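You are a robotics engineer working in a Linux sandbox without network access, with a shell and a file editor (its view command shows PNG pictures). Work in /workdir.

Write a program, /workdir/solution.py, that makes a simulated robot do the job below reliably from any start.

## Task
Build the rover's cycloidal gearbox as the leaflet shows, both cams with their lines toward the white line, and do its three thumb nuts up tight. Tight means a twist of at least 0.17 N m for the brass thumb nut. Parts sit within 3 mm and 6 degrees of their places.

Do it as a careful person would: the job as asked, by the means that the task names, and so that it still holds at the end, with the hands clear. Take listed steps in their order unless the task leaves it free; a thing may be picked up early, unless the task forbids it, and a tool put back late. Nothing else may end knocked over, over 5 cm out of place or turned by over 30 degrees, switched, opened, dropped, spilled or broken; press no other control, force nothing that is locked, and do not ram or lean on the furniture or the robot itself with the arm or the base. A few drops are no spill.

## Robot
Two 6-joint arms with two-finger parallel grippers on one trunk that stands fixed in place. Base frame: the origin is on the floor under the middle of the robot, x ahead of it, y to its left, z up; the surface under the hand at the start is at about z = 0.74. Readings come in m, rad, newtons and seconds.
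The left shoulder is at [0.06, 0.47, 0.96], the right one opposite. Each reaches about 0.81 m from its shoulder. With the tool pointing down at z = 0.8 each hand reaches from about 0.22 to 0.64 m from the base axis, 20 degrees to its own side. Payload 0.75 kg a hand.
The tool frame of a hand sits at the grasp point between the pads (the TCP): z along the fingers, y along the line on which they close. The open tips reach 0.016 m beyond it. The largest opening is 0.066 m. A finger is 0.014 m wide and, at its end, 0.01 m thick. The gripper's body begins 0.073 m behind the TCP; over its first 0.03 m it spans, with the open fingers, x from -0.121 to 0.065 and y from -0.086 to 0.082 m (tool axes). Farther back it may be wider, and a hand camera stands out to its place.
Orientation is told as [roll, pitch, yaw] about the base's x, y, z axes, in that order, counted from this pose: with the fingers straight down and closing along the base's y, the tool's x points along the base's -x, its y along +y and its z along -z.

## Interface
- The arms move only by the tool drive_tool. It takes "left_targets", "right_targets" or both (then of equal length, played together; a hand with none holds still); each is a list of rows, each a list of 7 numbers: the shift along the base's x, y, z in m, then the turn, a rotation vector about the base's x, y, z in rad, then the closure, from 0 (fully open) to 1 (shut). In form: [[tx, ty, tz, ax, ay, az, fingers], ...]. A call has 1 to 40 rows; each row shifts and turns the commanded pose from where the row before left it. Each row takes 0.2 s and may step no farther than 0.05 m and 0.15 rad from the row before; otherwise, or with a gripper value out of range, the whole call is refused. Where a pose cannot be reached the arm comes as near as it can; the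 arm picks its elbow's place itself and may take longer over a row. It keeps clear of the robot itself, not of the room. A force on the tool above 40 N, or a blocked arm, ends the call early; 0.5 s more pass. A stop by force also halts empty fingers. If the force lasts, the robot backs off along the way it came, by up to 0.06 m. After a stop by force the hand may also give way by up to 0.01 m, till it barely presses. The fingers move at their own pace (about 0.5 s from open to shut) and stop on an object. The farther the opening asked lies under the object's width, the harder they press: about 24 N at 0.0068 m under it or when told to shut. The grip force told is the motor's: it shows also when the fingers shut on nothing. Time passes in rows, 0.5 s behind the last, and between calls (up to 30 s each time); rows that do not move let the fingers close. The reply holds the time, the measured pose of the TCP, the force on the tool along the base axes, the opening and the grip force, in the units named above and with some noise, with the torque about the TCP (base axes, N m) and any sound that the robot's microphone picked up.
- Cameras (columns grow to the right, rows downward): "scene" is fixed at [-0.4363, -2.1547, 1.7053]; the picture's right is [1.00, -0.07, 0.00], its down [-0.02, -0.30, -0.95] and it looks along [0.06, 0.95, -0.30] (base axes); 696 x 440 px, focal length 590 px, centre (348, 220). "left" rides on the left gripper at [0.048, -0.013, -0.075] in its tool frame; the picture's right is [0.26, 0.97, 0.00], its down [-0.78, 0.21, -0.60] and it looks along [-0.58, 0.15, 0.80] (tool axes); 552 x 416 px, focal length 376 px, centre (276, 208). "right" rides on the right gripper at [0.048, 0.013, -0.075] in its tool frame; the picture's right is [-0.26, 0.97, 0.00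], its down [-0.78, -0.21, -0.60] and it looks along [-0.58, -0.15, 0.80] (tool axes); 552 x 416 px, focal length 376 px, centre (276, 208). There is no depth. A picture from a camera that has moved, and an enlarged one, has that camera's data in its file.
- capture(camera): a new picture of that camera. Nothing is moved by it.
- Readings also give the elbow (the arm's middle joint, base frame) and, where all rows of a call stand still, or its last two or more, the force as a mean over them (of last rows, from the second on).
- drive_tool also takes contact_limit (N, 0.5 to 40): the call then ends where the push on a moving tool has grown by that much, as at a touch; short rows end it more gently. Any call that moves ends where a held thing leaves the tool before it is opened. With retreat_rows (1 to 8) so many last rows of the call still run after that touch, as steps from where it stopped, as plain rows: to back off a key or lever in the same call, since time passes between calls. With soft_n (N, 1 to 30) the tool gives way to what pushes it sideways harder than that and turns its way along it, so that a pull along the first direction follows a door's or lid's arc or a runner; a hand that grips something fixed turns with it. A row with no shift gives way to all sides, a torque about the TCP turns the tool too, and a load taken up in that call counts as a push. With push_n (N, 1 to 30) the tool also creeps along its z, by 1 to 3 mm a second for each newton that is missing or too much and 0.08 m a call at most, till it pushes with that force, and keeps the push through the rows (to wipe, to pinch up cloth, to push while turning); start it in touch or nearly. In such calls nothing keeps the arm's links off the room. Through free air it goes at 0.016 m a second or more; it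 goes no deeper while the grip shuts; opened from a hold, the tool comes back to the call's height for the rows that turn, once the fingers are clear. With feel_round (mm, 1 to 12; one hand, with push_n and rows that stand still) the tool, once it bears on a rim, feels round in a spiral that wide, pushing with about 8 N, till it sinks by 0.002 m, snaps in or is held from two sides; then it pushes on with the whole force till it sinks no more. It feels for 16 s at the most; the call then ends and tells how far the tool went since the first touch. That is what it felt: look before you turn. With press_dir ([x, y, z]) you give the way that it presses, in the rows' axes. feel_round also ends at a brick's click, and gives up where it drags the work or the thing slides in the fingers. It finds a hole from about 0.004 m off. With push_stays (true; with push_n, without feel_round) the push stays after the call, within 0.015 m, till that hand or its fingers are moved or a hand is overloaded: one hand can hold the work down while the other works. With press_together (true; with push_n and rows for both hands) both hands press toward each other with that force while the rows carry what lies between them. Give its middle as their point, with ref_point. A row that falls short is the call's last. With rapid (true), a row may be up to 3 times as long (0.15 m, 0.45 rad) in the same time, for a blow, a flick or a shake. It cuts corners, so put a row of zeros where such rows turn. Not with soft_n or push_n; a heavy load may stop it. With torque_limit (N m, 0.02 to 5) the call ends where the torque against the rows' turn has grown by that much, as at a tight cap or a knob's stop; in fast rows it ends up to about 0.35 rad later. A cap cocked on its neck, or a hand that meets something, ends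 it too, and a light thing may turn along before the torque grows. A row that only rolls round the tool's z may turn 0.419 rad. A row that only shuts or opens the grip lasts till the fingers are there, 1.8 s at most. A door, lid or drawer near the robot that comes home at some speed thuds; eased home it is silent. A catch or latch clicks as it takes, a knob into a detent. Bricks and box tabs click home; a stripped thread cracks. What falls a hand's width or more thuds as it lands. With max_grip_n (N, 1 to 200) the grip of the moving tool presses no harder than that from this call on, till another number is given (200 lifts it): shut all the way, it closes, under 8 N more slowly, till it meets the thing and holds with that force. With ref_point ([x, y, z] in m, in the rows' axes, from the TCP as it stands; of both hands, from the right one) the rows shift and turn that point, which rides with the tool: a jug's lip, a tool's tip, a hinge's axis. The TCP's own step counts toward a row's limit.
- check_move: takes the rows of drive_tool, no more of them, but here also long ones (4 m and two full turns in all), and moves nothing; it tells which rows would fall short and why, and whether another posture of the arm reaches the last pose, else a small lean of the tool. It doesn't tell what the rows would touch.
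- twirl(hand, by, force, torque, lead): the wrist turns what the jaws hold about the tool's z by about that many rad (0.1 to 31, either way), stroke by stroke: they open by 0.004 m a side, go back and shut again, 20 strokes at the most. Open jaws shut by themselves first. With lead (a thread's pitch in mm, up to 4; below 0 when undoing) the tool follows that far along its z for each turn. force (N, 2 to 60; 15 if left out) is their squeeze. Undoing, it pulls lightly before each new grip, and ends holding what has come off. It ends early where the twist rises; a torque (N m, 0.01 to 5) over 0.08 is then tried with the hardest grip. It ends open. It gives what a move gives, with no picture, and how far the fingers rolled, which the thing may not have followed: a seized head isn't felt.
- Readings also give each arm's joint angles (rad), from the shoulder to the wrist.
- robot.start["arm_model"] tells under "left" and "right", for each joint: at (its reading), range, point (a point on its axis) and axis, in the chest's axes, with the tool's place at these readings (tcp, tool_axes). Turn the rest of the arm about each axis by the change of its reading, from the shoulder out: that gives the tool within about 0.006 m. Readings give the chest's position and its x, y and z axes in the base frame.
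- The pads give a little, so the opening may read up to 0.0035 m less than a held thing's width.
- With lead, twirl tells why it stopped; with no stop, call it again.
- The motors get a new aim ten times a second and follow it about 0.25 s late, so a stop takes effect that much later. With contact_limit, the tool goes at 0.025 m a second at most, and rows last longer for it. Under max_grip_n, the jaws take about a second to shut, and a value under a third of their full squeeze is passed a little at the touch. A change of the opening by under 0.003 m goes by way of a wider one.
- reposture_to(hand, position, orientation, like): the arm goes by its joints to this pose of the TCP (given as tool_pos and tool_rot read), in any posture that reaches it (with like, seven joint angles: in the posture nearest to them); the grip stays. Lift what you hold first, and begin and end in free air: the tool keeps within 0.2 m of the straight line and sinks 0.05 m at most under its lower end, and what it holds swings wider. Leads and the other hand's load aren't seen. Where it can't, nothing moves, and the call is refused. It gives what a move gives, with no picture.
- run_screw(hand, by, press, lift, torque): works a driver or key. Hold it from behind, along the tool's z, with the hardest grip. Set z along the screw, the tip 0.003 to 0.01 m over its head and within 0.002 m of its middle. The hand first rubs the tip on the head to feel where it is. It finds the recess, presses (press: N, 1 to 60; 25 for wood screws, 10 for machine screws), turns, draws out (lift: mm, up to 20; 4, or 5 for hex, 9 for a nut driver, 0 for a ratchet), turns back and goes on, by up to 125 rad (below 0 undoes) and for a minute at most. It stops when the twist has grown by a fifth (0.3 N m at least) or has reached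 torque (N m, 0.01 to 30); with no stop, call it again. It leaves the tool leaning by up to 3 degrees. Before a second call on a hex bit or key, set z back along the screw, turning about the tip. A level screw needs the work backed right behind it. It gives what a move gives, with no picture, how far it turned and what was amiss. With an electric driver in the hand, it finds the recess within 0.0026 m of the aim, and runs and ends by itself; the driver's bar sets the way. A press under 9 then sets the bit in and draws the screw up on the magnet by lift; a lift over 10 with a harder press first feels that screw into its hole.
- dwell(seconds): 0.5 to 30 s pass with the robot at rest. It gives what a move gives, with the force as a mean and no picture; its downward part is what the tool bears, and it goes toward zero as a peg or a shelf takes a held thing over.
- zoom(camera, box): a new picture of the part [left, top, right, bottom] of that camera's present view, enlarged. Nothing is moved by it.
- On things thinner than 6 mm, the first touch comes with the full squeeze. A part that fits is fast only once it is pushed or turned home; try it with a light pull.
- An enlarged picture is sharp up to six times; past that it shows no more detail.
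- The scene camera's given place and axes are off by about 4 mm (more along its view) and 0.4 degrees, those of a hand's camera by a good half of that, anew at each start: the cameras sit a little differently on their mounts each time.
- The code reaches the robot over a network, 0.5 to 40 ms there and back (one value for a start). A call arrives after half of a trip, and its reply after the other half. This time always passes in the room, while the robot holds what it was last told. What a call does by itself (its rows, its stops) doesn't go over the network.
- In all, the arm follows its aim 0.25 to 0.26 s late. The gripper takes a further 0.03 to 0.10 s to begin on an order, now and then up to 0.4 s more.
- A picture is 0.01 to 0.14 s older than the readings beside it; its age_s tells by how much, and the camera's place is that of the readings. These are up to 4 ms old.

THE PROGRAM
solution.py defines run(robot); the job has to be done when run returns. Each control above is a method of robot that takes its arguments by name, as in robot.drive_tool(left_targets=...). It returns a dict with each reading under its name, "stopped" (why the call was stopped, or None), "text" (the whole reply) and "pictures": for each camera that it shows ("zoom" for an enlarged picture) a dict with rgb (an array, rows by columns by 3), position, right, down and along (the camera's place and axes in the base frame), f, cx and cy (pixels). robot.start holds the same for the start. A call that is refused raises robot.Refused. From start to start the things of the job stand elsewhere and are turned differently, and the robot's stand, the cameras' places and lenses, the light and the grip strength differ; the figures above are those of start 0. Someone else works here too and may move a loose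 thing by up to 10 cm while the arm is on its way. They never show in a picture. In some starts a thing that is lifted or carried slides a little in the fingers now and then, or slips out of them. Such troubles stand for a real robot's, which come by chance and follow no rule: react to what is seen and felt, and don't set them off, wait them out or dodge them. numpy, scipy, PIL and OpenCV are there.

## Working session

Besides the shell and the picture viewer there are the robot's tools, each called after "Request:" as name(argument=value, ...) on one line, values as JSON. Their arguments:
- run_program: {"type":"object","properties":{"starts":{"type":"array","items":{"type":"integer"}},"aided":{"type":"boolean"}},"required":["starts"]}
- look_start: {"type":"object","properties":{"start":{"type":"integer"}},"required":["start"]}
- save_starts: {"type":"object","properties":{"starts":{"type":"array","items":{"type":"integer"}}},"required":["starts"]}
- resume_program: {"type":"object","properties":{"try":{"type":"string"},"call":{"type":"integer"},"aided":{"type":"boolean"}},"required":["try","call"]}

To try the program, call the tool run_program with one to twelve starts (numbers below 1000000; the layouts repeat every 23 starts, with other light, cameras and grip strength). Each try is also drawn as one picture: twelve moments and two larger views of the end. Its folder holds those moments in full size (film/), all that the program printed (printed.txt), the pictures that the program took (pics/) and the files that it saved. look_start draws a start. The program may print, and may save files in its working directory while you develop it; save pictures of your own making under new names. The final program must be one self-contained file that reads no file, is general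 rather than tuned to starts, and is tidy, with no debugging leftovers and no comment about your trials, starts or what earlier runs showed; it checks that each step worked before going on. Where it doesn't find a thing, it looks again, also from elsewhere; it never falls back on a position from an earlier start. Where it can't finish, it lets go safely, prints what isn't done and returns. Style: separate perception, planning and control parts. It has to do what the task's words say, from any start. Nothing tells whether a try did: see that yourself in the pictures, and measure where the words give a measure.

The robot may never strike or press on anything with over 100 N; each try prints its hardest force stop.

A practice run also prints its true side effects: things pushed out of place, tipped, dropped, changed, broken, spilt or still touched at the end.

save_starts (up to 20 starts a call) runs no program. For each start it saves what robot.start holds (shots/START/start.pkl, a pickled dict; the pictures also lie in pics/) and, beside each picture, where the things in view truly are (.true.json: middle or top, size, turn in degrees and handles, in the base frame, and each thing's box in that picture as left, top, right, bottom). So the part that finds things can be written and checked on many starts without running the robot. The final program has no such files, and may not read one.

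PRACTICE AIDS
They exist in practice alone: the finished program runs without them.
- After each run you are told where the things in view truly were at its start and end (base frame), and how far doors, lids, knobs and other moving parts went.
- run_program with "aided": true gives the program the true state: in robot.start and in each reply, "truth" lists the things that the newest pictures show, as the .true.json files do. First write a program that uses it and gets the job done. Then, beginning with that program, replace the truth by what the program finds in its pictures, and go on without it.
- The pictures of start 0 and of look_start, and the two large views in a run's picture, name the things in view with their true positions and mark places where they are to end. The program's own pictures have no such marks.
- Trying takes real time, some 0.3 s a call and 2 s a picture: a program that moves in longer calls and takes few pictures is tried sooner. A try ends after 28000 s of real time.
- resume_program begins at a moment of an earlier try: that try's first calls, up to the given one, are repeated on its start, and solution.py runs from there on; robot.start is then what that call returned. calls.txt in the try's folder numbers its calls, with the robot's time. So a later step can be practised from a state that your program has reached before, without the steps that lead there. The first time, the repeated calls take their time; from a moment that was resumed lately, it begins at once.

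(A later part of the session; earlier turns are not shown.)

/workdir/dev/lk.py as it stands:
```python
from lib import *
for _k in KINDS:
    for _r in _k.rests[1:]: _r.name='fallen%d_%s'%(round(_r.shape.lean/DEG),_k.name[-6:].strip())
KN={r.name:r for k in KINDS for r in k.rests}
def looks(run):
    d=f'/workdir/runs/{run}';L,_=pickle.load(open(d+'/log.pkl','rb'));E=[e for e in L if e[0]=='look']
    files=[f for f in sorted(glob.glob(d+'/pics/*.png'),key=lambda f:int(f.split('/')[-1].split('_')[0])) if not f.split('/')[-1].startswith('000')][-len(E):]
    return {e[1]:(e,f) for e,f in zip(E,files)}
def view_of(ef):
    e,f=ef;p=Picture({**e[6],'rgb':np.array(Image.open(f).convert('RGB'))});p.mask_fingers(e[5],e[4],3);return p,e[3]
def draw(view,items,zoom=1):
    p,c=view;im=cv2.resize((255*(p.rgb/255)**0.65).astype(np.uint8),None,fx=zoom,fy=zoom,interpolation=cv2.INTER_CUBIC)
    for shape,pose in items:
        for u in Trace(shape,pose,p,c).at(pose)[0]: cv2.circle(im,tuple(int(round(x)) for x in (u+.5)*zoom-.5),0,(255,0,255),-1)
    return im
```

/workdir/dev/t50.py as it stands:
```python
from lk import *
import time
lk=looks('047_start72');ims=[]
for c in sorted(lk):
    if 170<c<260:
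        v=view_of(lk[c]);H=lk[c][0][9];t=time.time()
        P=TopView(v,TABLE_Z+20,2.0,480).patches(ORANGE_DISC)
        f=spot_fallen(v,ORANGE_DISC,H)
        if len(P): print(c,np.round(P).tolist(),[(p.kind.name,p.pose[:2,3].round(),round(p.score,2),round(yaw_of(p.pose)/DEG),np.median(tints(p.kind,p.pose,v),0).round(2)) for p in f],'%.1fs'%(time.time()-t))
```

```bash
cd /workdir && python dev/build.py && cat src/34_parts_find.py && cat src/60_job.py
```

```text
2437 lines
ON_TABLE = spread(10, 0.7, 0.3 * DEG, 20 * DEG)
NEAR_TABLE = spread(10, 0.12, 0.3 * DEG, 20 * DEG)
LEANING = spread(10, 3, 6 * DEG, 20 * DEG)
PERCHED = spread(5, 0.4, DEG, 10 * DEG)


def standing(pose):
    return pose_of((*pose[:2, 3], TABLE_Z), yaw=yaw_of(pose))


def is_perched(pose):
    """Whether a loose part lies on the gearbox rather than on the table."""
    return pose[2, 3] > TABLE_Z + 35


def come_to_rest(kind, pose):
    """The kind and the pose that a part is left with when it is let go on the table at this pose."""
    own = pose @ kind.frame
    if kind.period == TURN / 2 and own[2, 2] < 0:
        own = pose @ pose_of(yaw=kind.period) @ kind.frame
    rest = min(kind.rests, key=lambda rest: abs(lean_of(rest.frame) - lean_of(own)))
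    if rest is kind:
        return kind, standing(pose)
    height = 0 if rest is kind.upright else rest.shape.middle
    return rest, standing(pose_of(apply(own, UP * height), yaw=np.arctan2(own[1, 2], own[0, 2])))


def tints(kind, pose, view):
    """The tint at each point of the part's face that the view shows, measured against the table round it."""
    around = ring(125 if is_perched(pose) else kind.shape.radius + 9, step=3)
    face, shown = colours_on(view, pose, kind.face_points)
    table, table_shown = colours_on(view, standing(pose), np.c_[around, np.zeros(len(around))])
    if shown.sum() < 20 or table_shown.sum() < 5:
        return np.full((1, 3), np.nan)
    return tint_of(face[shown], np.median(table[table_shown], 0))


def has_tint(kind, pose, view, any_shade=False):
    matches = abs(np.median(tints(kind, pose, view), 0) - kind.tint) < kind.tint_spread
    return matches[:2].all() and (any_shade or matches[2])


def tinted_share(kind, pose, view):
    """The share of the part's face whose colour lies toward its kind's rather than the table's, if those differ."""
    way = np.array(kind.tint) / np.array(kind.tint_spread) ** 2
    return np.mean(tints(kind, pose, view) @ way > 0.3 * way @ kind.tint) if way @ kind.tint > 1 else 1.0


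def merit(fit):
    return fit.score * fit.count / (fit.count + 15)


def all_yaws(kind):
    count = int(kind.period * kind.shape.radius / (2.5 if kind.period < TURN else 1.2))
    return about_z(np.linspace(0, kind.period, max(count, 1), endpoint=False))


def fit_on_table(kind, pose, view, others, reach, any_yaw=True, prior=ON_TABLE):
    """The fit of a part that stands on the table within reach of a pose."""
    turns = all_yaws(kind) if any_yaw else about_z([0.0])
    if kind is kind.upright:
        start = search_shape(kind.shape, pose, view, reach, turns, others)[0]
    else:
        starts = [search_shape(kind.shape, pose, view, reach, some, others) for some in np.array_split(turns[::2], 1 + len(turns) // 6)]
        start = max(starts, key=lambda each: each[1] * tinted_share(kind, each[0], view) ** 2)[0]
    return fit_shape(kind.shape, start, [view], prior, others, widths=(2, 1.5, 1.2, 1))


def turned_about(pose, point, turn):
    return pose_of(point, rot(turn)) @ shifted(pose, -point)


def yaw_trials(kind):
    """Small turns about a part's axis that are worth a separate try."""
    return np.array([0, -1, 1, -2, 2]) * {0: 0, TURN: 6 * DEG}.get(kind.period, 2.5 * DEG) if kind.period else [0.0]


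def propped(kind, pose, angles):
    """The pose leaning every way by each of these angles, with the part's rim down where it was."""
    tilts = [np.r_[polar(angle * DEG, way), 0] for angle in angles for way in np.arange(6) * TURN / 6]
    return [nudged(pose, np.r_[UP * 0.8 * kind.shape.radius * np.sin(length(tilt)), tilt]) for tilt in tilts]


def fit_near_table(kind, pose, view, others, reach):
    """The fit of a part on the table from close by. It may lean on something, and beyond a reach of some mm be turned any way."""
    first = fit_on_table(kind, standing(pose), view, others, reach, reach > 5, NEAR_TABLE)
    starts = [first.pose @ pose_of(yaw=yaw) for yaw in yaw_trials(kind)] if first.score < 0.9 else []
    best = max([first] + [fit_shape(kind.shape, start, [view], NEAR_TABLE, others) for start in starts], key=merit)
    if best.score < 0.75 and best.count > 150:
        starts = [search_shape(kind.shape, start, view, 6, others=others) for start in [pose, *propped(kind, best.pose, (7, 15))]]
        starts = [start for start, _ in sorted(starts, key=lambda each: -each[1])[:4]]
        leaning = max((fit_shape(kind.shape, start, [view], LEANING, others, (4, 3, 2, 1.3, 1)) for start in starts), key=merit)
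        best = leaning if leaning.score > 0.7 and merit(leaning) > merit(best) + 0.15 else best
    return best


def fit_any_rest(kind, pose, view, others, reach):
    """The way of resting that suits a part's looks best, and its fit. The one that the part was known in is favoured."""
    if is_perched(pose):
        return kind, fit_shape(kind.shape, search_shape(kind.shape, pose, view, min(reach, 5), others=others)[0], [view], PERCHED, others)
    fits = {kind: fit_near_table(kind, pose, view, others, reach)}
    for rest in sorted(kind.rests, key=lambda rest: rest.period):
        if rest is not kind and reach > 5 and fits[kind].count > 100 and max(map(merit, fits.values())) < (0.74 if rest.period else 0.86):
            fits[rest] = fit_shape(rest.shape, fit_on_table(rest, standing(pose), view, others, reach).pose, [view], NEAR_TABLE, others)
    best = max(fits, key=lambda rest: merit(fits[rest]) + 0.08 * (rest is kind))
    return best, fits[best]


def in_sight(kind, pose, view, others):
    return len(Trace(kind.shape, pose, *view, others).points) > 60


def fit_held(kind, held, view):
    """The fit of a part in the fingers, where it may have slid. The camera's pose and the result are in the tool frame."""
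    kept = fit_shape(kind.shape, held, [view], spread(0.3, 0.3, 0.5 * DEG, 0.5 * DEG))
    if kept.score > 0.92:
        return kept
    best = fit_slid(kind, held, view, [held])
    if best.score < 0.65:
        starts = [shifted(held, (x, 0, z)) for x in (-8, 0, 8) for z in (-5, 0, 6) if x or z]
        best = max(best, fit_slid(kind, held, view, starts), key=merit)
    return best if merit(best) > merit(kept) + 0.04 else kept


def fit_slid(kind, held, view, starts):
    """The best fit of a held part that has swung about the pads or turned about its axis from one of some poses."""
    pads, lever = UP * 10, np.eye(6)
    lever[:3, 3:] = np.cross(np.eye(3), pads - held[:3, 3]).T
    loose = lever.T @ np.diag(np.array([2, 0.4, 1.2, 0.7 * DEG, 2.5 * DEG, 3 * DEG]) ** -2.0) @ lever
    trials = [turned_about(start, pads, [0, pitch * DEG, 0]) for start in starts for pitch in (0, -4, 4, -9, 9, -15, 15, -22, 22, -30, 30)]
    trials += [start @ pose_of(yaw=yaw) for start in starts for yaw in yaw_trials(kind)[1:]]
    found = sorted([(*search_shape(kind.shape, trial, view, 5, level=False), trial) for trial in trials], key=lambda each: -each[1])
    fits = [fit_shape(kind.shape, pose, [view], loose, expected=trial) for pose, _, trial in found[:3 + len(starts)]]
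    fits += [fit_shape(kind.shape, start, [view], loose, widths=(7, 5, 3, 2, 1.3, 1)) for start in starts]
    return max(fits, key=lambda fit: merit(fit) - 0.3 * length(difference(fit.pose, held)[3:]))


def fit_at_seat(kind, seat, view, others):
    """The fit of a part that is about centred on its seat, but may stand too high, lean or be turned."""
    def best_of(starts):
        prior = spread(0.4, 1.5, 2 * DEG, 10 * DEG)
        return max((fit_shape(kind.shape, start, [view], prior, others, (4, 3, 2, 1.3, 1)) for start in starts), key=merit)

    starts = [shifted(seat, UP * height) for height in (0, 2.5, 5, 8, 12, 16, 21) if height < 2.7 * kind.shape.top]
    starts += [seat @ pose_of(yaw=yaw) for yaw in yaw_trials(kind)[1:]]
    best = best_of(starts + [search_shape(kind.shape, seat, view, 1.6, others=others)[0]] * (kind in CAM_IN))
    if best.score < 0.65:
        leaning = best_of([shifted(start, UP * more) for start in propped(kind, seat, (4, 9)) for more in (0, 5)])
        best = leaning if merit(leaning) > merit(best) + 0.08 else best
    return best


def line_turn(kind, pose, view):
    """The turn from a cam's pose to where the line on it shows."""
    start, end, brighter = CAM_LINES[kind]
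    turns = np.arange(-20, 20.1, 0.5) * DEG

    def brightness(offsets):
        strip = [(x, y, LAYER) for x in np.linspace(start, end, 6) for y in offsets]
        return colours_on(view, pose, [apply(pose_of(yaw=turn), strip) for turn in turns])[0].mean((1, 2))

    contrast = brighter * (brightness((-0.6, -0.2, 0.2, 0.6)) - brightness((-1.7, -1.3, -1.0, 1.0, 1.3, 1.7)))
    weights = np.maximum(contrast - 0.7 * contrast.max(), 0)
    return weights @ turns / max(weights.sum(), 1e-9)


def fit_cam(kind, seat, view, others):
    """The fit of a cam that is down on the shaft, where it has play both sideways and in its turn."""
    fits = []
    for aside in (0, -0.7, 0.7):
        pose = fit_shape(kind.shape, seat @ pose_of((0, aside, 0)), [view], spread(0.7, 0.3, 0.3 * DEG, 0.1 * DEG), others).pose
        pose = pose @ pose_of(yaw=line_turn(kind, pose, view))
        fits.append(fit_shape(kind.shape, pose, [view], spread(0.7, 0.3, 0.3 * DEG, 3 * DEG), others, (2, 1.3, 1)))
    return max(fits, key=merit)


def spot_parts(view, kinds, housing):
    """The parts of these kinds that one view seems to show on the table."""
    tops, found = {face: TopView(view, TABLE_Z + face, 1.0, 480) for face in {kind.face for kind in kinds}}, []
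    for kind in kinds:
        for _, xy in tops[kind.face].rings(kind.rings, 0.12, 10):
            pose = pose_of((*xy, TABLE_Z))
            if in_work_area(pose, housing) and not hidden_by_housing(pose, view, housing) and has_tint(kind, pose, view):
                fit = fit_on_table(kind, pose, view, (), 3)
                if fit.score > 0.45 and has_tint(kind, fit.pose, view):
                    found.append(Part(kind, fit.pose, fit.score))
    return found


def spot_large(view, kind, bodies):
    """The parts of a large kind that seem to lie, lean or stand on the table where one view shows their colour, or many edges."""
    top, housing = TopView(view, TABLE_Z + 20, 2.0, 480), bodies[0][1]
    poses = [pose_of((*xy, TABLE_Z)) for xy in (top.busy_spots(kind.shape.radius) if kind is HUB else top.patches(kind))
             if all(length(xy - place[:2, 3]) > 0.7 * shape.radius for shape, place in bodies)]
    poses = [pose for pose in poses if in_work_area(pose, housing, 175) and not hidden_by_housing(pose, view, housing)]
    found = []
    for pose, rest in itertools.product(poses[:3], kind.rests):
        fit = fit_near_table(rest, standing(fit_on_table(rest, pose, view, (), 28).pose), view, (), 12)
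        if fit.score > (0.66 if rest is kind else 0.55) and has_tint(rest, fit.pose, view, True):
            found.append(Part(rest, fit.pose, fit.score))
    return found


def spot_fallen(view, kind, bodies):
    """The parts of a kind that one view seems to show on the table, however they have come to rest."""
    found, size, housing = [], kind.shape.radius, bodies[0][1]
    if size > 20:
        return spot_large(view, kind, bodies)
    if len(kind.rests) == 1:
        return found
    for _, xy in TopView(view, TABLE_Z + 0.7 * size, 1.0, 480).rings(np.linspace(0.7, 1.2, 4) * size, 0.06, 25):
        pose = pose_of((*xy, TABLE_Z))
        if in_work_area(pose, housing, 175) and not hidden_by_housing(pose, view, housing) and has_tint(kind.rests[-1], pose, view):
            fit, rest = max(((fit_on_table(rest, pose, view, (), 9), rest) for rest in kind.rests), key=lambda each: merit(each[0]))
            if has_tint(rest, fit.pose, view):
                found.append(Part(rest, fit.pose, fit.score))
    return found


def fit_perched(kind, pose, views, others):
    """The fit of a part that lies near a pose on the gearbox, turned and leaning any way."""
    for turns in (all_yaws(kind), leans(10 * DEG, 3), about_z(yaw_trials(kind))):
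        pose = search_shape(kind.shape, pose, views[0], 5, turns, level=False)[0]
    return fit_shape(kind.shape, pose, views, LEANING, others, (6, 4, 3, 2, 1.3, 1))


def spot_perched(views, kind, bodies):
    """The loose part of a kind that two views show lying on the gearbox, or None."""
    starts, parts, size = [], [], kind.shape.radius
    for view, height in itertools.product(views, range(0, 41, 8)):
        for rests, face, radii in ((kind.rests[:1], kind.face, kind.rings), (kind.rests[1:], 0.7 * size, np.linspace(0.7, 1.2, 4) * size)):
            for score, xy in TopView(view, PLATE_Z + height + face, 1.0, 350).rings(radii, 0.03, 25) if rests else []:
                pose = pose_of((*xy, PLATE_Z + height))
                if length(xy - bodies[0][1][:2, 3]) < 85 and all(has_tint(rests[-1], pose, each) for each in views):
                    starts.append((score, rests, pose, view))
    for _, rests, pose, view in sorted(starts, key=lambda start: -start[0])[:16]:
        for rest in rests:
            fit = fit_perched(rest, pose, sorted(views, key=lambda each: each is not view), bodies)
            if not any(shape is kind.shape and length(place[:2, 3] - fit.pose[:2, 3]) < 4 for shape, place in bodies):
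                parts.append(Part(rest, fit.pose, merit(fit) * has_tint(rest, fit.pose, view)))
    return max((part for part in parts if part.score > 0.55), key=lambda part: part.score, default=None)


def in_work_area(pose, housing, depth=215):
    """Whether a part could stand there. Some depth behind the housing the leaflet begins, whose drawings look like parts."""
    x, y = pose[:2, 3] - housing[:2, 3]
    return -215 < x < (depth if abs(y) < 320 else 300) and abs(y) < 595 and STAND.room(apply(inverse(housing), pose[:3, 3])) > 0.5


def hidden_by_housing(pose, view, housing):
    shares = np.linspace(0, 1, 60)[:, None]
    sight = apply(inverse(housing), pose[:3, 3] + UP * 8 + shares * (view[1][:3, 3] - pose[:3, 3]))
    return ((length(sight[:, :2]) < 68) & (sight[:, 2] < 0)).any()


def merge_sightings(sightings, known):
    """The parts that sightings from several views agree on best, as far as the known parts leave room for them."""
    groups = []
    for part in sorted(sightings, key=lambda part: -part.score):
        group = next((g for g in groups if g[0].kind is part.kind and length(g[0].pose[:2, 3] - part.pose[:2, 3]) < 12), None)
        groups.append([part]) if group is None else group.append(part)
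    parts = list(known)
    for group in sorted(groups, key=lambda g: -g[0].score - 0.3 * sum(max(part.score - 0.62, 0) for part in g[1:4])):
        best = group[0]
        wanted = sum(part.kind.upright is best.kind.upright for part in parts) < best.kind.count
        overlaps = any(length(part.pose[:2, 3] - best.pose[:2, 3]) < part.kind.shape.radius * 0.7 + best.kind.shape.radius * 0.7 + 8 for part in parts)
        if wanted and not overlaps and best.score > 0.55:
            best.pose[:2, 3] = np.median([part.pose[:2, 3] for part in group[:4]], 0)
            parts.append(Part(best.kind, standing(best.pose), best.score))
    return parts


# ======================================================================================
# Control: the job
# ======================================================================================

CALIBRATION_LOOKS = ((300, 0, 0.25, 0.9), (300, 0, 0.25, -0.9), (240, 0, 0.3, 0), (400, 0.3, 0.45, 0),
                     (230, 0.5, 0.4, 1.6), (230, -0.5, 0.4, -1.6), (220, 0, 0.65, 2.6), (220, 0, 0.65, -2.6), (200, 0, 0.2, 0))


class Job:
    """Only one hand is out at a time; the other is parked. lost is the part that went missing last, where it was last known."""

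    def __init__(self, robot):
        self.bench = Bench()
        self.hands = [Hand(robot, side, self.bench) for side in ("left", "right")]
        self.calibration, self.planner = Calibration(self.hands), Planner(self.hands, self.bench)
        self.hand, self.lost, self.searches = self.hands[0], None, 0

    def use(self, hand):
        if hand is not self.hand:
            self.hand.park()
        self.hand = hand
        return hand

    def prepare(self):
        for hand in self.hands[::-1]:
            hand.reposture(hand.linkage.posture(hand.home))
            hand.parked = True
        sightings = []
        for hand in self.hands[::-1]:
            self.find_own_fingers(self.use(hand))
            self.search_housing(hand)
            self.calibrate(hand)
            sightings += self.survey(hand)
        self.take_stock(sightings)

    def find_own_fingers(self, hand):
        for opening in (20, MAX_OPENING):
            hand.set_opening(opening)
            fit = find_fingers(hand.look()[0], hand.opening, hand.mount)
            if fit.score > 0.7:
                self.calibration.add_fingers(hand, fit)

    def learn_from(self, hand, view, fit):
        if fit:
            self.calibration.add_housing(hand, view[1], fit)
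            self.bench.housing = self.calibration.housing
        return bool(fit)

    def search_housing(self, hand):
        """Looks about in front of the robot until the hand's camera finds the housing."""
        for distance, number in itertools.product((330, 260), range(9)):
            point = self.bench.housing[:3, 3] + np.r_[polar(42 * np.sqrt(number), -2.4 * number), 0]
            hand.go(best_view(hand, self.bench, point, distance))
            view = hand.look()
            if self.learn_from(hand, view, find_housing(view)):
                return
        raise Trouble(f"the {hand.side} camera does not find the housing")

    def calibrate(self, hand):
        """Looks at the housing from all round; where that fails often, once more."""
        pending = list(CALIBRATION_LOOKS)
        for _ in range(2):
            for look in list(pending):
                distance, heading, tilt, roll = look
                point = self.bench.housing[:3, 3]
                poses = [view_pose(hand, point, distance * farther, hand_turn(hand.linkage.bearing(point) + heading, tilt + more, roll))
                         for farther in (1, 1.2, 1.4) for more in np.arange(0, 0.5, 0.05)]
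                pose = next((pose for pose in poses if pose[2, 3] > PLATE_Z + 30 and np.isfinite(hand.strain(pose))), None)
                if pose is not None:
                    hand.go(pose)
                    view = hand.look()
                    if self.learn_from(hand, view, track_housing(view, self.bench.housing, len(pending) > 6) or find_housing(view)):
                        pending.remove(look)
            if len(pending) < 3:
                return
        if len(pending) > 5:
            raise Trouble(f"the {hand.side} camera shows the housing too seldom to steer by")

    def survey(self, hand):
        """Sightings of parts on the hand's half of the table."""
        side, sightings = np.sign(hand.linkage.shoulder[1]), []
        for row, y in enumerate((60, 230, 400)):
            for x in (-140, 0, 135)[::1 - 2 * (row % 2)]:
                point = np.r_[self.bench.housing[:2, 3] + (x, side * (y + 60 * (x == 0 and row == 0))), TABLE_Z]
                hand.go(best_view(hand, self.bench, point, 320, 1.0), MAX_OPENING)
                sightings += spot_parts(hand.look(), KINDS, self.bench.housing)
        return sightings

    def look_at(self, point, distance, shunned=()):
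        """A view of a point through the hand that gets the better one."""
        hand = self.use(min(self.hands, key=lambda hand: length(hand.linkage.shoulder[:2] - point[:2]) - 40 * (hand is self.hand)))
        hand.go(best_view(hand, self.bench, point, distance, 2.0, shunned), MAX_OPENING)
        return hand.look()

    def take_stock(self, sightings):
        """Lists the parts on the table, with a closer look at each doubtful one, and looks for those that are missing."""
        checked = []
        while True:
            self.bench.parts = merge_sightings(sightings, [])
            doubtful = [part.pose[:3, 3] for part in self.bench.parts
                        if part.score < 0.8 and all(length(part.pose[:3, 3] - point) > 25 for point in checked)]
            if not doubtful:
                break
            checked.append(doubtful[0])
            fresh = spot_parts(self.look_at(checked[-1], 220), KINDS, self.bench.housing)
            sightings = [part for part in sightings if length(part.pose[:3, 3] - checked[-1]) > 18]
            sightings += [part for part in fresh if part.score > (0.55 if length(part.pose[:3, 3] - checked[-1]) < 18 else 0.8)]
        for kind in filter(self.bench.lacks, KINDS):
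            self.look_for(kind, self.bench.housing[:2, 3])

    def look_for(self, kind, first):
        """Looks round for the missing parts of a kind, at one place, all over the table, and on the gearbox."""
        self.searches += 1
        centre = self.bench.housing[:2, 3] + polar(25, 2.4 * self.searches)
        grid = [centre + (x, y) for x in (-140, 0, 135) for y in (-400, -260, -120, 0, 120, 260, 400) if x or y]
        taken = []
        for xy in [first] * 2 + sorted(grid, key=lambda xy: length(xy - first)):
            view = self.look_at(np.r_[xy, TABLE_Z], 300, taken[-1:])
            taken.append(view[1])
            seen = spot_parts(view, [kind], self.bench.housing) + spot_fallen(view, kind, self.bench.bodies())
            for part in merge_sightings(seen, self.bench.parts)[len(self.bench.parts):]:
                if self.hand.locate(part, self.look_at(part.pose[:3, 3], 190, [view[1]]), 14, 0.62):
                    self.bench.parts.append(part)
            if not self.bench.lacks(kind):
                return
        self.look_on_gearbox(kind)

    def look_on_gearbox(self, kind):
        views = []
        for _ in range(2):
            view = self.look_at(apply(self.bench.housing, UP * 15), 190, [camera for _, camera in views])
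            views.append((view[0], self.bench.housing @ inverse(self.hand.sight_housing(view)) @ view[1]))
        part = spot_perched(views, kind, self.bench.bodies())
        if part:
            self.bench.parts.append(part)

    def lose(self, part, place):
        self.bench.parts.remove(part)
        self.lost = Part(part.kind.upright, place)

    def reach(self, move):
        """Takes the move's hand over its part, which has to show from there or else from the side."""
        hand, part = self.use(move.arm), move.part
        if hand.approach(move):
            return hand
        view = self.look_at(part.pose[:3, 3], 200, [hand.tool() @ hand.mount])
        if not self.hand.locate(part, view, 14, 0.6):
            self.lose(part, part.pose)
            raise Trouble(f"the {part.kind.name} is no longer where it was seen")
        if move.grip.kind is part.kind:
            self.use(hand).approach(move)
        return hand

    def fetch(self, seat):
        """Makes one move toward filling a seat."""
        lost, self.lost = self.lost, None
        if lost:
            self.look_for(lost.kind, lost.pose[:2, 3])
        if not self.bench.loose(seat.kind):
            self.look_for(seat.kind, self.bench.housing[:2, 3])
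        if not self.bench.loose(seat.kind):
            raise Trouble(f"no {seat.kind.name} is to be seen")
        move = self.planner.next_move(seat)
        if move is None:
            for part in self.bench.loose(seat.kind):
                self.lose(part, part.pose)
            raise Trouble(f"there is no room to take hold of the {seat.kind.name}")
        hand, part = self.reach(move), move.part
        if not self.planner.still_good(move):
            return
        if part.kind in DISCS_ON_EDGE:
            hand.topple(move)
            return self.lose(part, hand.tool())
        hand.take(move)
        if move.places:
            hand.set_down(self.planner.placing(hand, move.places))
            part.staged = part.kind is move.grip.kind
            return
        release = inverse(self.bench.housing) @ self.planner.placing(hand, self.planner.release_places(seat))
        goal = pose_of(seat.pose[:3, 3], yaw=yaw_of(release))
        self.lodge(seat, hand.enter(seat, goal), release[2, 3] - goal[2, 3])

    def lodge(self, seat, target, height):
        """Lowers the part that has entered its seat toward a height above the target, turns it right and lets it go."""
        hand, part = self.hand, self.hand.part
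        hand.sink(shifted(target, UP * height), 1.5 if part.kind.period == TURN else max(5.5 + seat.thread - height, 1.5))
        if part.kind in CAM_IN:
            hand.align(shifted(seat.pose, UP * height))
        part.pose, part.seat = self.bench.housing @ seat.pose, seat
        hand.let_go()

    def sits_well(self, part, lenience):
        """Whether a part sits down on its seat and level, and a disc and its cam point the right way. In doubt it is looked at twice."""
        view = self.hand.look()
        for last in (False, True):
            misfit = self.hand.inspect(part, view)
            if misfit is not None and misfit[2] < part.seat.thread + 2 and length(misfit[3:5]) < 4 * DEG:
                if part.kind not in CAM_IN:
                    return True
                skew = self.hand.sight_cam(CAM_IN[part.kind], view)
                if abs(misfit[5]) < lenience * DISC_TOLERANCE and (last if skew is None else abs(skew) < lenience * CAM_TOLERANCE):
                    return True
            if not last:
                view = self.look_at(apply(self.bench.housing, part.seat.pose[:3, 3]), 170, [view[1]])
        if misfit is None:
            self.lose(part, part.pose)
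            raise Trouble(f"the {part.kind.name} is not to be seen on its seat")
        return False

    def reseat(self, part):
        move = self.planner.any_grip(part)
        if not np.isfinite(move.cost):
            raise Trouble(f"the {part.kind.name} does not sit right, and there is no room to take hold of it")
        hand = self.use(move.arm)
        if not hand.approach(move):
            raise Trouble(f"the {part.kind.name} does not show on its seat")
        hand.take(move)
        hand.slide(shifted(hand.tool(), -2 * UP), 1, 4)
        self.lodge(part.seat, self.bench.housing @ part.seat.pose, 0)

    def tighten(self, nut):
        hand, first, span = self.planner.turning(nut)
        if not self.use(hand).screw_down(nut, first, span):
            print(f"Not done for sure: a thumb nut is down, but the fingers slip on it before a twist of {TIGHT} N m is felt.")

    def fill(self, seat):
        """Gets a part into a seat for good. Where something goes amiss, it clears up and tries another way."""
        reseated, troubles = 0, []
        for _ in range(30):
            try:
                part = self.bench.part_at(seat)
                if part is None:
                    self.fetch(seat)
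                elif not self.sits_well(part, 1 + 0.25 * reseated):
                    reseated += 1
                    self.reseat(part)
                elif seat.thread:
                    return self.tighten(part)
                else:
                    return
            except Trouble as trouble:
                print(f"Trying again: {trouble}.")
                self.planner.failures.append(self.hand.tool())
                self.recover()
                troubles.append(str(trouble))
                if troubles.count(troubles[-1]) > 7:
                    break
        raise Trouble(f"the {seat.kind.name} could not be fitted")

    def recover(self):
        """Brings the hand into free air, with nothing in it."""
        hand = self.hand
        for _ in range(4):
            try:
                if hand.part is not None:
                    hand.set_opening(0)
                    if not hand.holds_on():
                        self.lose(hand.part, hand.tool())
                        hand.part = None
                hand.withdraw()
                if hand.part is not None:
                    hand.set_down(self.planner.placing(hand, self.planner.refuges(hand, hand.part)))
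                return
            except Trouble as trouble:
                print(f"While clearing up: {trouble}.")
        raise Trouble(f"the {hand.side} hand does not get free")

    def stand_back(self):
        """Lets go of whatever is held, on the table if that can be done, and takes the hands clear."""
        try:
            self.recover()
        except Trouble:
            self.hand.part = None
            self.hand.set_opening(MAX_OPENING)
        self.hand.park()


def run(robot):
    job, pending = Job(robot), list(SEATS)
    try:
        job.prepare()
        while pending:
            job.fill(pending[0])
            pending.pop(0)
    except Exception as trouble:
        print(f"Stopping: {trouble}. Not done: {', '.join(seat.kind.name for seat in pending)}.")
    try:
        job.stand_back()
    except Trouble as trouble:
        print(f"The hands are not clear: {trouble}.")
```

```bash
cd /workdir && cat src/52_hand.py && cat dev/harness.py
```

```text
# ======================================================================================
# Control: one hand at work
# ======================================================================================

TIGHT = 0.17            # N m
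CAM_TOLERANCE, DISC_TOLERANCE = 4 * DEG, 1.8 * DEG
RUN_UP = 0.1


def steps(start, end, step):
    return np.linspace(start, end, int(np.ceil(abs(end - start) / step - 1e-6)) + 1)[1:]


class Hand(Arm):
    """An arm that takes parts and sets them down. held is the pose of its part in the tool frame."""

    def __init__(self, robot, side, bench):
        super().__init__(robot, side)
        self.bench, self.part, self.held, self.grip = bench, None, None, None
        self.home = pose_of((290, np.sign(self.linkage.shoulder[1]) * 440, 1030), FINGERS_DOWN)
        self.parked = False

    def raised(self, pose):
        """The pose at the height where the hand and its part clear everything, drawn in if it is too far out."""
        lowest = pose[2, 3] - 17 if self.part is None else min(pose[2, 3] - 17, (pose @ self.held)[2, 3])
        pose = shifted(pose, UP * max(CARRY_Z - 5 - lowest, 0))
        return shifted(pose, -max(self.linkage.stretch(pose) - MAX_STRETCH, 0) * np.r_[polar(1, self.linkage.bearing(self.linkage.wrist(pose))), 0])

    def go(self, pose, opening=None):
        """Goes up, over and down to a pose; the fingers take the opening once they are up."""
        here, up, over = self.tool(), self.raised(self.tool()), self.raised(pose)
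        before = [up] if up[2, 3] > here[2, 3] + 1 else []
        self.parked = False
        if opening is not None and closure_for(opening) != self.closure:
            if before:
                self.slide(before.pop(), 30)
            self.closure = closure_for(opening)
        self.travel(over, before, [pose] if over[2, 3] > pose[2, 3] + 1 else [])

    def park(self):
        if not self.parked:
            self.go(self.home)
            self.parked = True

    def rise(self, height):
        self.slide(shifted(self.tool(), UP * height), 6)

    def withdraw(self):
        """Takes the hand straight up from whatever it is at. Empty fingers first let go of what they may pinch."""
        if self.part is None and self.closure == 1:
            self.set_opening(self.opening + 6)
        self.slide(self.raised(shifted(self.tool(), UP * 10)), 8, 0)

    def approach(self, move):
        """Goes over the part and looks at it. Tells whether it stands about where the move expects it."""
        part, goal = move.part, move.part.pose @ move.grip.pose
        above = shifted(goal, UP * (part.kind.shape.top - move.grip.tip + 13))
        back = above @ pose_of((8, 0, -14))
        choices = [(pose, opening) for pose in (back, above) for opening in (MAX_OPENING, 50, move.grip.opening) if opening >= move.grip.opening]
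        rooms = self.bench.room(np.array([pose for pose, _ in choices]), [opening for _, opening in choices], part, goal[0, 3] + 30, 6)
        pose, opening = choices[np.minimum(rooms, 1).argmax()]
        self.go(pose, opening)
        view = self.look()
        for other in self.bench.neighbours(part):
            self.locate(other, view, 12, 0.8)
        return self.locate(part, view, 14)

    def locate(self, part, view, reach, least=0.55):
        """Finds a part anew within reach of its known place; tells whether it is there."""
        if part.seat is not None:
            return self.inspect(part, view) is not None
        kind, fit = fit_any_rest(part.kind, part.pose, view, self.bench.bodies(part), reach)
        if fit.score < least or fit.count < 30:
            return False
        turn = yaw_of(fit.pose) - yaw_of(part.pose)
        pose = fit.pose @ pose_of(yaw=(wrap(turn, kind.period) if kind.period else 0) - turn)
        part.kind, part.pose = kind, pose if lean_of(pose) > 2 * DEG else pose_of(pose[:3, 3], yaw=yaw_of(pose))
        return True

    def inspect(self, part, view):
        """The step from its seat to where the part is, or None if it does not show there."""
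        housing = self.sight_housing(view)
        seat = housing @ part.seat.pose
        fit = fit_at_seat(part.kind, seat, view, self.bench.bodies(part))
        if fit.score < 0.45 or fit.count < 30:
            return None
        misfit = difference(fit.pose, seat) * [1, 1, 1, 1, 1, part.kind.period > 0]
        part.pose = nudged(seat, misfit * [1, 1, 1, 0, 0, 1])
        return misfit

    def bodies(self):
        """The housing and the parts, the held one where it is now."""
        return self.bench.bodies(self.part) + ([] if self.part is None else [(self.part.kind.shape, self.tool() @ self.held)])

    def sight_housing(self, view):
        """The housing's pose as this view has it, which is truer for this posture than the calibrated one."""
        fit = fit_shape(HOUSING, self.bench.housing, [view], spread(1.0, 1.0, 0.2 * DEG, 0.2 * DEG), self.bodies()[1:])
        return fit.pose if fit.score > 0.5 and fit.count > 80 else self.bench.housing

    def sight_cam(self, kind, view):
        """How far a cam's line is turned from the white line, or None if it does not show."""
        seat = self.sight_housing(view) @ next(seat.pose for seat in SEATS if seat.kind is kind)
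        fit = fit_cam(kind, seat, view, [(shape, pose) for shape, pose in self.bodies() if shape is not kind.shape])
        return difference(fit.pose, seat)[5] if fit.score > 0.6 and fit.count > 60 else None

    def take(self, move):
        """Grips the part that the hand has approached."""
        part, grip, pads = move.part, move.grip, UP * FINGER_END
        depth = part.kind.shape.top - grip.tip
        self.closure = closure_for(grip.opening)
        self.slide(shifted(part.pose @ grip.pose, UP * (depth + 5)))
        for _ in range(6):
            view = self.look()
            if not self.locate(part, view, 3, 0.42) and in_sight(part.kind, part.pose, view, self.bench.bodies(part)):
                raise Trouble(f"the {part.kind.name} is not where it was seen")
            goal = part.pose @ grip.pose
            self.inch([shifted(goal, UP * height) for height in np.linspace(depth + 3, 0, 4)], pads, 0)
            for share in (0.6, 0.3, 0.3, None):
                miss = apply(self.tool(), pads) - apply(goal, pads)
                if length(miss[:2]) < 1.8 and abs(miss[2]) < 1.3 or miss[2] > min(depth - 2, 7) or share is None:
                    break
                self.inch([shifted(goal, -share * miss * UP)], pads, 0)
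            if miss[2] < 3:
                break
            self.inch([shifted(goal, UP * (depth + 5))], pads, 0)
        else:
            raise Trouble(f"the fingers do not get down beside the {part.kind.name}")
        self.pinch(part, grip.width)
        self.part, self.grip, self.held = part, grip, inverse(self.tool()) @ part.pose
        self.held[1, 3] = inverse(grip.pose)[1, 3]
        view = self.look()
        self.check_held(view, in_sight(part.kind, part.pose, view, self.bench.bodies(part)))

    def topple(self, move):
        """Straddles the disc on its edge that the hand has approached, and pushes it over with one finger."""
        for pose in (move.grip.pose, pushed_over(move.grip)):
            self.slide(move.part.pose @ pose, 4, 0)
        self.withdraw()

    def pinch(self, part, width):
        self.set_opening(0)
        if not width - 5 < self.opening < width + 2:
            raise Trouble(f"the grip on the {part.kind.name} is not as wide as the part")

    def holds_on(self):
        return self.part is not None and self.opening > self.grip.width - 6

    def check_held(self, view, must_see=True):
        """Finds how the part sits in the fingers. Unless that must be seen, it is enough to feel the part there."""
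        if not self.holds_on():
            raise Trouble(f"the {self.part.kind.name} has slipped out of the fingers")
        fit = fit_held(self.part.kind, self.held, (view[0], self.mount))
        if fit.score > 0.4:
            self.held = fit.pose
        elif must_see:
            raise Trouble(f"the {self.part.kind.name} does not show clearly in the fingers")

    def tip(self):
        """The height of the fingertips on the held part."""
        corners = [(x, y * (self.opening / 2 + 10), FINGER_END) for x in (-PAD_HALF, PAD_HALF) for y in (-1, 1)]
        return apply(inverse(self.held), corners)[:, 2].min()

    def let_go(self):
        """Opens the fingers a little, and draws them up clear of the part."""
        depth, self.part = self.part.kind.shape.top - min(self.tip(), self.grip.tip), None
        self.set_opening(min(self.grip.width + 2.5, MAX_OPENING))
        self.rise(depth + 16)

    def set_down(self, place):
        """Puts the held part on the table."""
        self.go(shifted(place, UP * 12) @ inverse(self.held))
        self.check_held(self.look(), False)
        self.slide(place @ inverse(self.held), 3, 2)
        self.part.seat, (self.part.kind, self.part.pose) = None, come_to_rest(self.part.kind, self.tool() @ self.held)
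        self.held = inverse(self.tool()) @ self.part.pose
        self.let_go()

    def sight_goal(self, goal, must_see=True):
        """Looks at the held part and at the housing. Tells where a pose in the housing's frame lies."""
        view = self.look()
        self.check_held(view, must_see)
        return self.sight_housing(view) @ goal

    def miss(self, target):
        return (self.tool() @ self.held)[:3, 3] - target[:3, 3]

    def enter(self, seat, goal):
        """Brings the held part over its seat and into its mouth; goal is its seated pose in the housing's frame.

        The hub's pins pass two discs whose holes are set off from each other, so they are led into each in turn."""
        rim = seat.mouth - seat.pose[2, 3]
        self.go(shifted(self.bench.housing @ goal, UP * (rim + 7)) @ inverse(self.held))
        if seat.kind is not HUB:
            return self.feed_in(goal, rim)
        target = self.feed_in(shifted(goal, (-0.6 * ECCENTRIC, 0, 0)), rim)
        return target if self.miss(target)[2] < rim - LAYER - 3 else self.feed_in(goal, rim - LAYER)

    def feed_in(self, goal, rim):
        """Feels the held part past a rim that lies so high over its goal. Tells where the goal is seen."""
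        trim = np.zeros(3)
        for attempt in range(16):
            target = self.sight_goal(goal)
            aim = shifted(target, np.r_[polar(0.25 * max(attempt - 2, 0) ** 0.7, 2.4 * attempt), 0])
            self.inch([shifted(aim, trim + UP * (rim + height)) @ inverse(self.held) for height in (3, 2, 0.5, -1, -3)], self.held[:3, 3], 3)
            miss = self.miss(target)
            if rim - 3 < miss[2] < rim - 0.8 and length(miss[:2]) < 2:
                self.inch([shifted(self.tool(), -2 * UP)], self.held[:3, 3], 5)
                miss = self.miss(target)
            if miss[2] < rim - 3 and length(miss[:2]) < 3:
                seen = self.miss(self.sight_goal(goal, False))
                if lean_of(self.tool() @ self.held) > 8 * DEG:
                    raise Trouble(f"the {self.part.kind.name} has swung in the fingers")
                if seen[2] < rim - 2 and length(seen[:2]) < 3:
                    return target
            trim[:2] -= 0.3 * np.clip(miss[:2] - aim[:2, 3] + target[:2, 3], -2, 2)
            self.inch([shifted(self.tool(), UP * (rim + height - miss[2])) for height in (2, 4)], self.held[:3, 3], 0)
        raise Trouble(f"the {self.part.kind.name} does not go into its seat")

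    def sink(self, target, leeway):
        """Lowers the entered part toward the target; it has to get within the leeway of it."""
        for push in (0, 3, 6, 10):
            short = self.miss(target)[2]
            if short < (1.5 if push < 6 else leeway):
                return
            self.slide(shifted(self.tool(), -UP * short), 2.5, push)
        if self.miss(target)[2] > leeway:
            raise Trouble(f"the {self.part.kind.name} sticks on its way down")

    def align(self, goal):
        """Turns the held disc to its goal in the housing's frame, and the cam in it square.

        A cam has play on the shaft; pushed against the shaft's flat, it loses that."""
        cam = CAM_IN[self.part.kind]
        for attempt in range(6):
            view = self.look()
            self.check_held(view)
            housing, pose = self.sight_housing(view), self.tool() @ self.held
            if lean_of(pose) > 8 * DEG:
                raise Trouble(f"the {self.part.kind.name} has swung in the fingers")
            target, skew = housing @ goal, self.sight_cam(cam, view)
            turn, height = wrap(yaw_of(target) - yaw_of(pose), self.part.kind.period), self.miss(target)[2]
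            square = attempt > 1 if skew is None else abs(skew) < CAM_TOLERANCE / 2
            if square and abs(turn) < DISC_TOLERANCE / 2 and height < 3:
                return
            way = housing[:3, :3] @ [-0.95, -0.3 * np.clip((skew or 0) / CAM_TOLERANCE, -1, 1) * np.sign(goal[0, 3]), 0]
            moved = shifted(turned_about(self.tool(), pose[:3, 3], UP * turn), 0.8 * way - UP * height * (height > 2))
            self.inch([moved], self.held[:3, 3], 2.5, way)

    def swing(self, foot, first, angles, push=None, load=0.0):
        """Takes the tool clockwise round a nut's axis, through these angles from its first pose.

        Tells the twist in N m that the wrist's roll is left with, its own friction included."""
        path = [self.joints + self.offsets]
        for angle in angles:
            path.append(self.linkage.solve(pose_of(foot, yaw=-angle) @ first, path[-1]))
            if path[-1] is None:
                raise Trouble(f"the {self.side} arm cannot follow the nut round")
        self.follow(path[1:], push, load, let_up=False)
        return np.dot(self.reply[f"{self.side}_wrist_torque"], self.tool()[:3, 2]) / first[2, 2]

    def straddle(self, goal):
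        """Puts the open pads where the goal has them."""
        pads = UP * FINGER_END
        for _ in range(3):
            if length((apply(inverse(goal) @ self.tool(), pads) - pads) * [1, 0.6, 1]) < 1.6:
                return
            self.inch([goal], pads, 0)

    def stroke(self, nut, foot, angle, piece, load):
        """Grips the nut and turns it piece by piece, unless the pads wander on it. Tells the turn and each piece's twist."""
        self.pinch(nut, GRIPS[NUT][0].width)
        first, begin, twists = shifted(self.tool(), -foot), 0.0, []
        for end in steps(0, angle, piece):
            twists.append(self.swing(foot - UP * end / TURN, first, steps(begin, end, STROKE_STEP), 0, load))
            wander, begin = apply(inverse(pose_of(foot, yaw=-end) @ first), self.tool()[:3, 3]), end
            if length(wander * [1, 0.4, 1]) > 2.2:
                break
        self.set_opening(NUT_OPENING)
        return begin, twists

    def screw_down(self, nut, first, span):
        """Turns a nut down in long strokes, then in short ones until it has withstood a tight twist again and again.

        Tells whether it has."""
        foot = nut.pose[:3, 3]
        self.go(pose_of(foot + UP * 22) @ first, NUT_OPENING)
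        self.slide(pose_of(foot) @ first, 6, 0)
        angle, frictions, tight = 0.0, [], []
        height = foot[2] - apply(self.bench.housing, nut.seat.pose[:3, 3])[2]
        for _ in range(int(max(nut.seat.thread * TURN - nut.turned, 0) / (span - RUN_UP)) + 18):
            frictions.append(self.swing(foot, first, [*steps(angle, 0, STROKE_STEP), *steps(0, RUN_UP, RUN_UP / 2)]))
            misfit = self.inspect(nut, self.look())
            if misfit is None:
                raise Trouble("a nut does not show on its stud")
            height = (height + np.clip(misfit[2], 0, nut.seat.thread)) / 2
            foot = nut.pose[:3, 3] - misfit[:3] + UP * height
            self.straddle(pose_of(foot, yaw=-RUN_UP) @ first)
            free = min(misfit[2], nut.seat.thread - nut.turned / TURN) > 2 + span / TURN
            wanted, piece = (span - RUN_UP, TURN) if free else (0.48, 0.06) if any(tight[-2:]) else (span - RUN_UP, 0.3)
            turn, twists = self.stroke(nut, foot, wanted, piece, 4.0 * (height > 5.5))
            angle, nut.turned = RUN_UP + turn, nut.turned + turn
            tight.append(max(twists) - np.median(frictions) > TIGHT)
            if sum(tight[-9:]) >= 6:
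                break
        self.rise(22)
        if height > 2.5:
            raise Trouble("a nut does not go all the way down")
        return sum(tight) >= 2


import resource,pickle,base64,traceback,time,zlib
np.set_printoptions(precision=2,suppress=True,linewidth=170)
LOG=[];CALLS=[0];LINES=[]
def note(*a):
    open('notes.txt','a').write('%d '%CALLS[0]+' '.join(('%.2f'%x if isinstance(x,float) else str(x)) for x in a)+'\n')
class Proxy:
    Refused=Exception
    def __init__(s,r): s.r=r;s.start=r.start;s.Refused=r.Refused
    def __getattr__(s,n):
        f=getattr(s.r,n)
        def g(**k):
            o=f(**k);CALLS[0]+=1
            LOG.append(('call',CALLS[0],n,k,{a:b for a,b in o.items() if a!='pictures'}));return o
        return g
def traced(cls,name,after):
    f=getattr(cls,name) if cls else globals()[name]
    def g(*a,**k):
        o=f(*a,**k);after(o,*a,**k);return o
    setattr(cls,name,g) if cls else globals().__setitem__(name,g)
for _k in KINDS:
    for _r in _k.rests[1:]: _r.name='fallen%d_%s'%(round(_r.shape.lean/DEG),_k.name[-6:].strip())
KN={r.name:r for k in KINDS for r in k.rests}
def dump(job):
    return dict(calls=CALLS[0],start={k:(v if k!='pictures' else {c:{a:b for a,b in p.items() if a!='rgb'} for c,p in v.items()}) for k,v in job.hands[0].robot.start.items()},
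        hands=[{k:v for k,v in vars(h).items() if k not in('robot','bench','linkage','part','grip','reply')} for h in job.hands],housing=job.bench.housing,
        parts=[(p.kind.name,p.seat and SEATS.index(p.seat),{k:v for k,v in vars(p).items() if k not in('kind','seat')}) for p in job.bench.parts],hand=job.hands.index(job.hand),n=getattr(job,'n',0))
def restore(robot,st):
    robot.start=st['start'];job=Job(robot);CALLS[0]=st['calls'];job.bench.housing=st['housing'];job.bench.parts=[Part(KN[n],seat=None if k is None else SEATS[k],**d) for n,k,d in st['parts']];job.hand=job.hands[st['hand']];job.n=st.get('n',sum(p.seat is not None for p in job.bench.parts))
    for h,d in zip(job.hands,st['hands']): vars(h).update(d)
    return job
def _look(o,h): LOG.append(('look',CALLS[0],h.side,o[1].copy(),h.mount.copy(),h.opening,dict(f=o[0].f,cx=o[0].centre[0]+.5,cy=o[0].centre[1]+.5),h.part and h.part.kind.name,h.held,h.bench.housing,[(p.kind.name,p.pose.copy(),p.seat is not None) for p in h.bench.parts]))
traced(Arm,'look',_look)
def _follow(o,h,path,*a,**k): LOG.append(('follow',CALLS[0],h.side,np.array(path),h.joints+h.offsets,h.part and h.part.kind.name))
traced(Arm,'follow',_follow)
def _move(m,*a,**k): m and note('MOVE',m.part.kind.name,m.arm.side,'tilt %d'%round(-np.arcsin(m.grip.pose[2,0])/DEG),'cost',float(m.cost),'w',m.grip.width,'seat' if m.places is None else 'stage',m.part.pose[:2,3].round(),'t=%d'%m.arm.reply['time_s'])
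traced(Planner,'next_move',_move)
traced(Job,'reseat',lambda o,j,p:note('MOVE reseat',p.kind.name))
def _held(f,kind,held,*a,**k): d=difference(f.pose,held);note(' held',f.score,f.count,d[:3],d[3:]/DEG)
traced(None,'fit_held',_held)
def _tab(f,kind,pose,view,others,reach,*a):
    d=difference(f.pose,pose);note(' locate',kind.name[:9],f.score,f.count,d[:3],'%.1f'%(d[5]/DEG),'LEAN %.0f'%(lean_of(f.pose)/DEG) if lean_of(f.pose)>2*DEG else '')
traced(None,'fit_near_table',_tab)
def _inch(o,h,goals,point,*a,**k): note(' inch',apply(h.tool(),point)-apply(goals[-1],point),difference(h.tool(),goals[-1])[3:]/DEG)
traced(Arm,'inch',_inch)
traced(Hand,'sight_housing',lambda o,h,*a:note(' housing',difference(o,h.bench.housing)[:3],difference(o,h.bench.housing)[3:]/DEG))
traced(Hand,'sink',lambda o,h,t,d:note(' sink',(h.tool()@h.held)[:3,3]-t[:3,3]))
traced(None,'fit_at_seat',lambda f,k,s,*a:note(' INSPECT',k.name,f.score,f.count,difference(f.pose,s)[:3],difference(f.pose,s)[3:]/DEG))
traced(Job,'look_for',lambda o,j,k,at:note('LOOKFOR',k.name,at,j.bench.parts[-1].kind.name,j.bench.parts[-1].pose[:2,3],j.bench.lacks(k)))
traced(Job,'look_at',lambda o,j,p,*a:note('LOOKAT',p.round()))
traced(Job,'take_stock',lambda o,j,s:note('STOCK',' '.join('%s(%d,%d)%.2f'%(p.kind.name[:3],*p.pose[:2,3],p.score) for p in j.bench.parts)))
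traced(Planner,'turning',lambda o,*a:note('MOVE turning',o[0].side,'tilt %d span %d'%(round(np.arccos(-o[1][2,2])/DEG),round(o[2]/DEG))))
traced(Hand,'swing',lambda o,h,foot,first,angles,*a:note(' tw' if h.closure==1 else ' op',float(o),float(np.dot(h.reply[h.side+'_wrist_torque'],h.tool()[:3,2])),(h.tool()[:3,3]-(pose_of(foot,yaw=-angles[-1])@first)[:3,3]).round(),float(angles[-1])))
traced(Hand,'stroke',lambda o,h,n,*a:note(' stroke',float(o[0]),np.array(o[1]),float(n.turned/TURN)))
traced(Job,'learn_from',lambda o,j,h,v,f:note(' cal',h.side,f and '%.2f'%f.score))
_print=print
NP=[0]
def print(*a):
    note('PRINT',*a);NP[0]+=1
    if NP[0]<7 or a[0]=='end' or 'Traceback' in str(a[0]) or 'Not done' in str(a[0]): _print(CALLS[0],' '.join(map(str,a)).replace('Trying again: ','').replace(' ended a move early','')[:(85 if str(a[0]).startswith(('Trying','While')) else 330)])
traced(Arm,'set_opening',lambda o,h,w,*a:note(' opening',float(w),h.opening,h.reply[h.side+'_finger_force']))
def pick_state(robot):
    S=[pickle.loads(zlib.decompress(base64.b64decode(s))) for s in STATE];st=robot.start
    def gap(s):
        h=s['hands'][s['hand']];side=h['side'];p=st['pictures'].get(side) if st.get('pictures') else None
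        T=Linkage(s['start']['arm_model'][side],pose_of((0,0,960))).forward(h['joints'])[0]
        return length(np.array(p['position'])*1000-(T@h['given_mount'])[:3,3]) if p else length(np.array(st[side+'_tool_pos'])*1000-T[:3,3]) if side+'_tool_pos' in st else 1e9
    g=[gap(s) for s in S];note('RESUME',np.array(g));return S[int(np.argmin(g))]
def run(robot):
    robot=Proxy(robot);states={}
    try:
        if STATE: job=restore(robot,pick_state(robot))
        else: job=Job(robot);job.prepare();print(len(job.bench.parts),'parts',job.bench.housing[:2,3])
        states[CALLS[0]]=pickle.dumps(dump(job));note('STATE')
        for n,seat in enumerate(SEATS):
            if FIRST<=n<LAST and n>=getattr(job,'n',0):
                job.fill(seat);job.n=n+1;states[CALLS[0]]=pickle.dumps(dump(job));note('STATE',n+1)
        job.stand_back();print('end',job.hand.reply['time_s'],'cpu %d'%time.process_time(),'MB',resource.getrusage(0).ru_maxrss//1024)
    except Trouble as t: print('Not done',t)
    except Exception: print('Traceback',traceback.format_exc()[-300:])
    pickle.dump((LOG,states),open('log.pkl','wb'))

def truth(name):
    for l in LOG[::-1]:
        if l[0]=='call':
            for t in l[4].get('truth') or []:
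                if name in t['name']: return t['yaw']
            if 'truth' not in l[4]: break
    return np.nan
traced(Hand,'sight_cam',lambda o,h,k,v:note(' CAM',k.name,o if o is None else float(o/DEG),'true',truth(k.name)+90,'held' if h.part else ''))
```

```bash
cd /workdir/dev && sed -i 's/f=spot_fallen(v,ORANGE_DISC,H)/f=spot_fallen(v,ORANGE_DISC,[(HOUSING,H)]+[(KN[n].shape,p) for n,p,s in lk[c][0][10] if "range" not in n])/' t50.py && timeout 500 python t50.py 2>&1 | tail -30
```

```text
171 [[669.0, 378.0]] [('fallen90_e disc', array([661., 368.]), np.float64(0.93), 170, array([ 0.58, -0.72, -0.61], dtype=float32))] 1.8s
173 [[308.0, 36.0]] [('fallen90_e disc', array([300.,  13.]), np.float64(0.72), 145, array([ 0.29, -0.61, -0.05], dtype=float32))] 0.8s
176 [[585.0, 494.0]] [] 0.0s
178 [[671.0, 367.0]] [('fallen90_e disc', array([663., 369.]), np.float64(0.91), 171, array([ 0.61, -1.03, -0.61], dtype=float32))] 0.8s
180 [[797.0, 332.0], [665.0, 372.0]] [('fallen90_e disc', array([661., 367.]), np.float64(0.79), 170, array([ 0.56, -0.75, -0.25], dtype=float32))] 4.4s
183 [[683.0, 372.0]] [('fallen90_e disc', array([665., 368.]), np.float64(0.92), 171, array([ 0.61, -1.13, -0.48], dtype=float32))] 1.0s
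192 [[287.0, 77.0], [197.0, 343.0]] [] 0.9s
194 [[344.0, -239.0], [492.0, -210.0]] [] 0.0s
197 [[650.0, -131.0]] [] 0.0s
200 [[276.0, -331.0], [345.0, -245.0], [494.0, -212.0]] [] 0.0s
204 [[345.0, -249.0], [493.0, -219.0]] [] 0.0s
206 [[342.0, -243.0], [490.0, -211.0]] [] 0.0s
208 [[499.0, -222.0]] [] 2.4s
213 [[259.0, -356.0], [339.0, -255.0], [486.0, -224.0]] [] 3.3s
219 [[172.0, -426.0], [280.0, -267.0]] [] 0.0s
222 [[498.0, -214.0]] [] 0.0s
226 [[498.0, -218.0], [252.0, 4.0]] [] 0.0s
229 [[493.0, -213.0], [643.0, -127.0]] [] 0.0s
231 [[498.0, -216.0]] [] 0.0s
233 [[651.0, -133.0]] [] 1.7s
235 [[278.0, -362.0], [286.0, -257.0], [345.0, -246.0], [494.0, -214.0], [284.0, -141.0]] [('fallen90_e disc', array([ 294., -243.]), np.float64(0.83), -1, array([ 0.35, -0.53, -0.31], dtype=float32))] 1.7s
238 [[498.0, -221.0], [647.0, -137.0]] [] 1.4s
240 [[650.0, -129.0]] [] 0.0s
242 [[345.0, -245.0], [494.0, -211.0]] [] 0.0s
245 [[498.0, -220.0]] [] 0.0s
247 [[259.0, -448.0], [270.0, -382.0], [284.0, -255.0], [345.0, -250.0]] [] 0.0s
250 [[668.0, 370.0]] [('fallen90_e disc', array([662., 369.]), np.float64(0.92), 170, array([ 0.6 , -0.81, -0.64], dtype=float32))] 1.0s
252 [[653.0, -119.0]] [] 0.0s
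```

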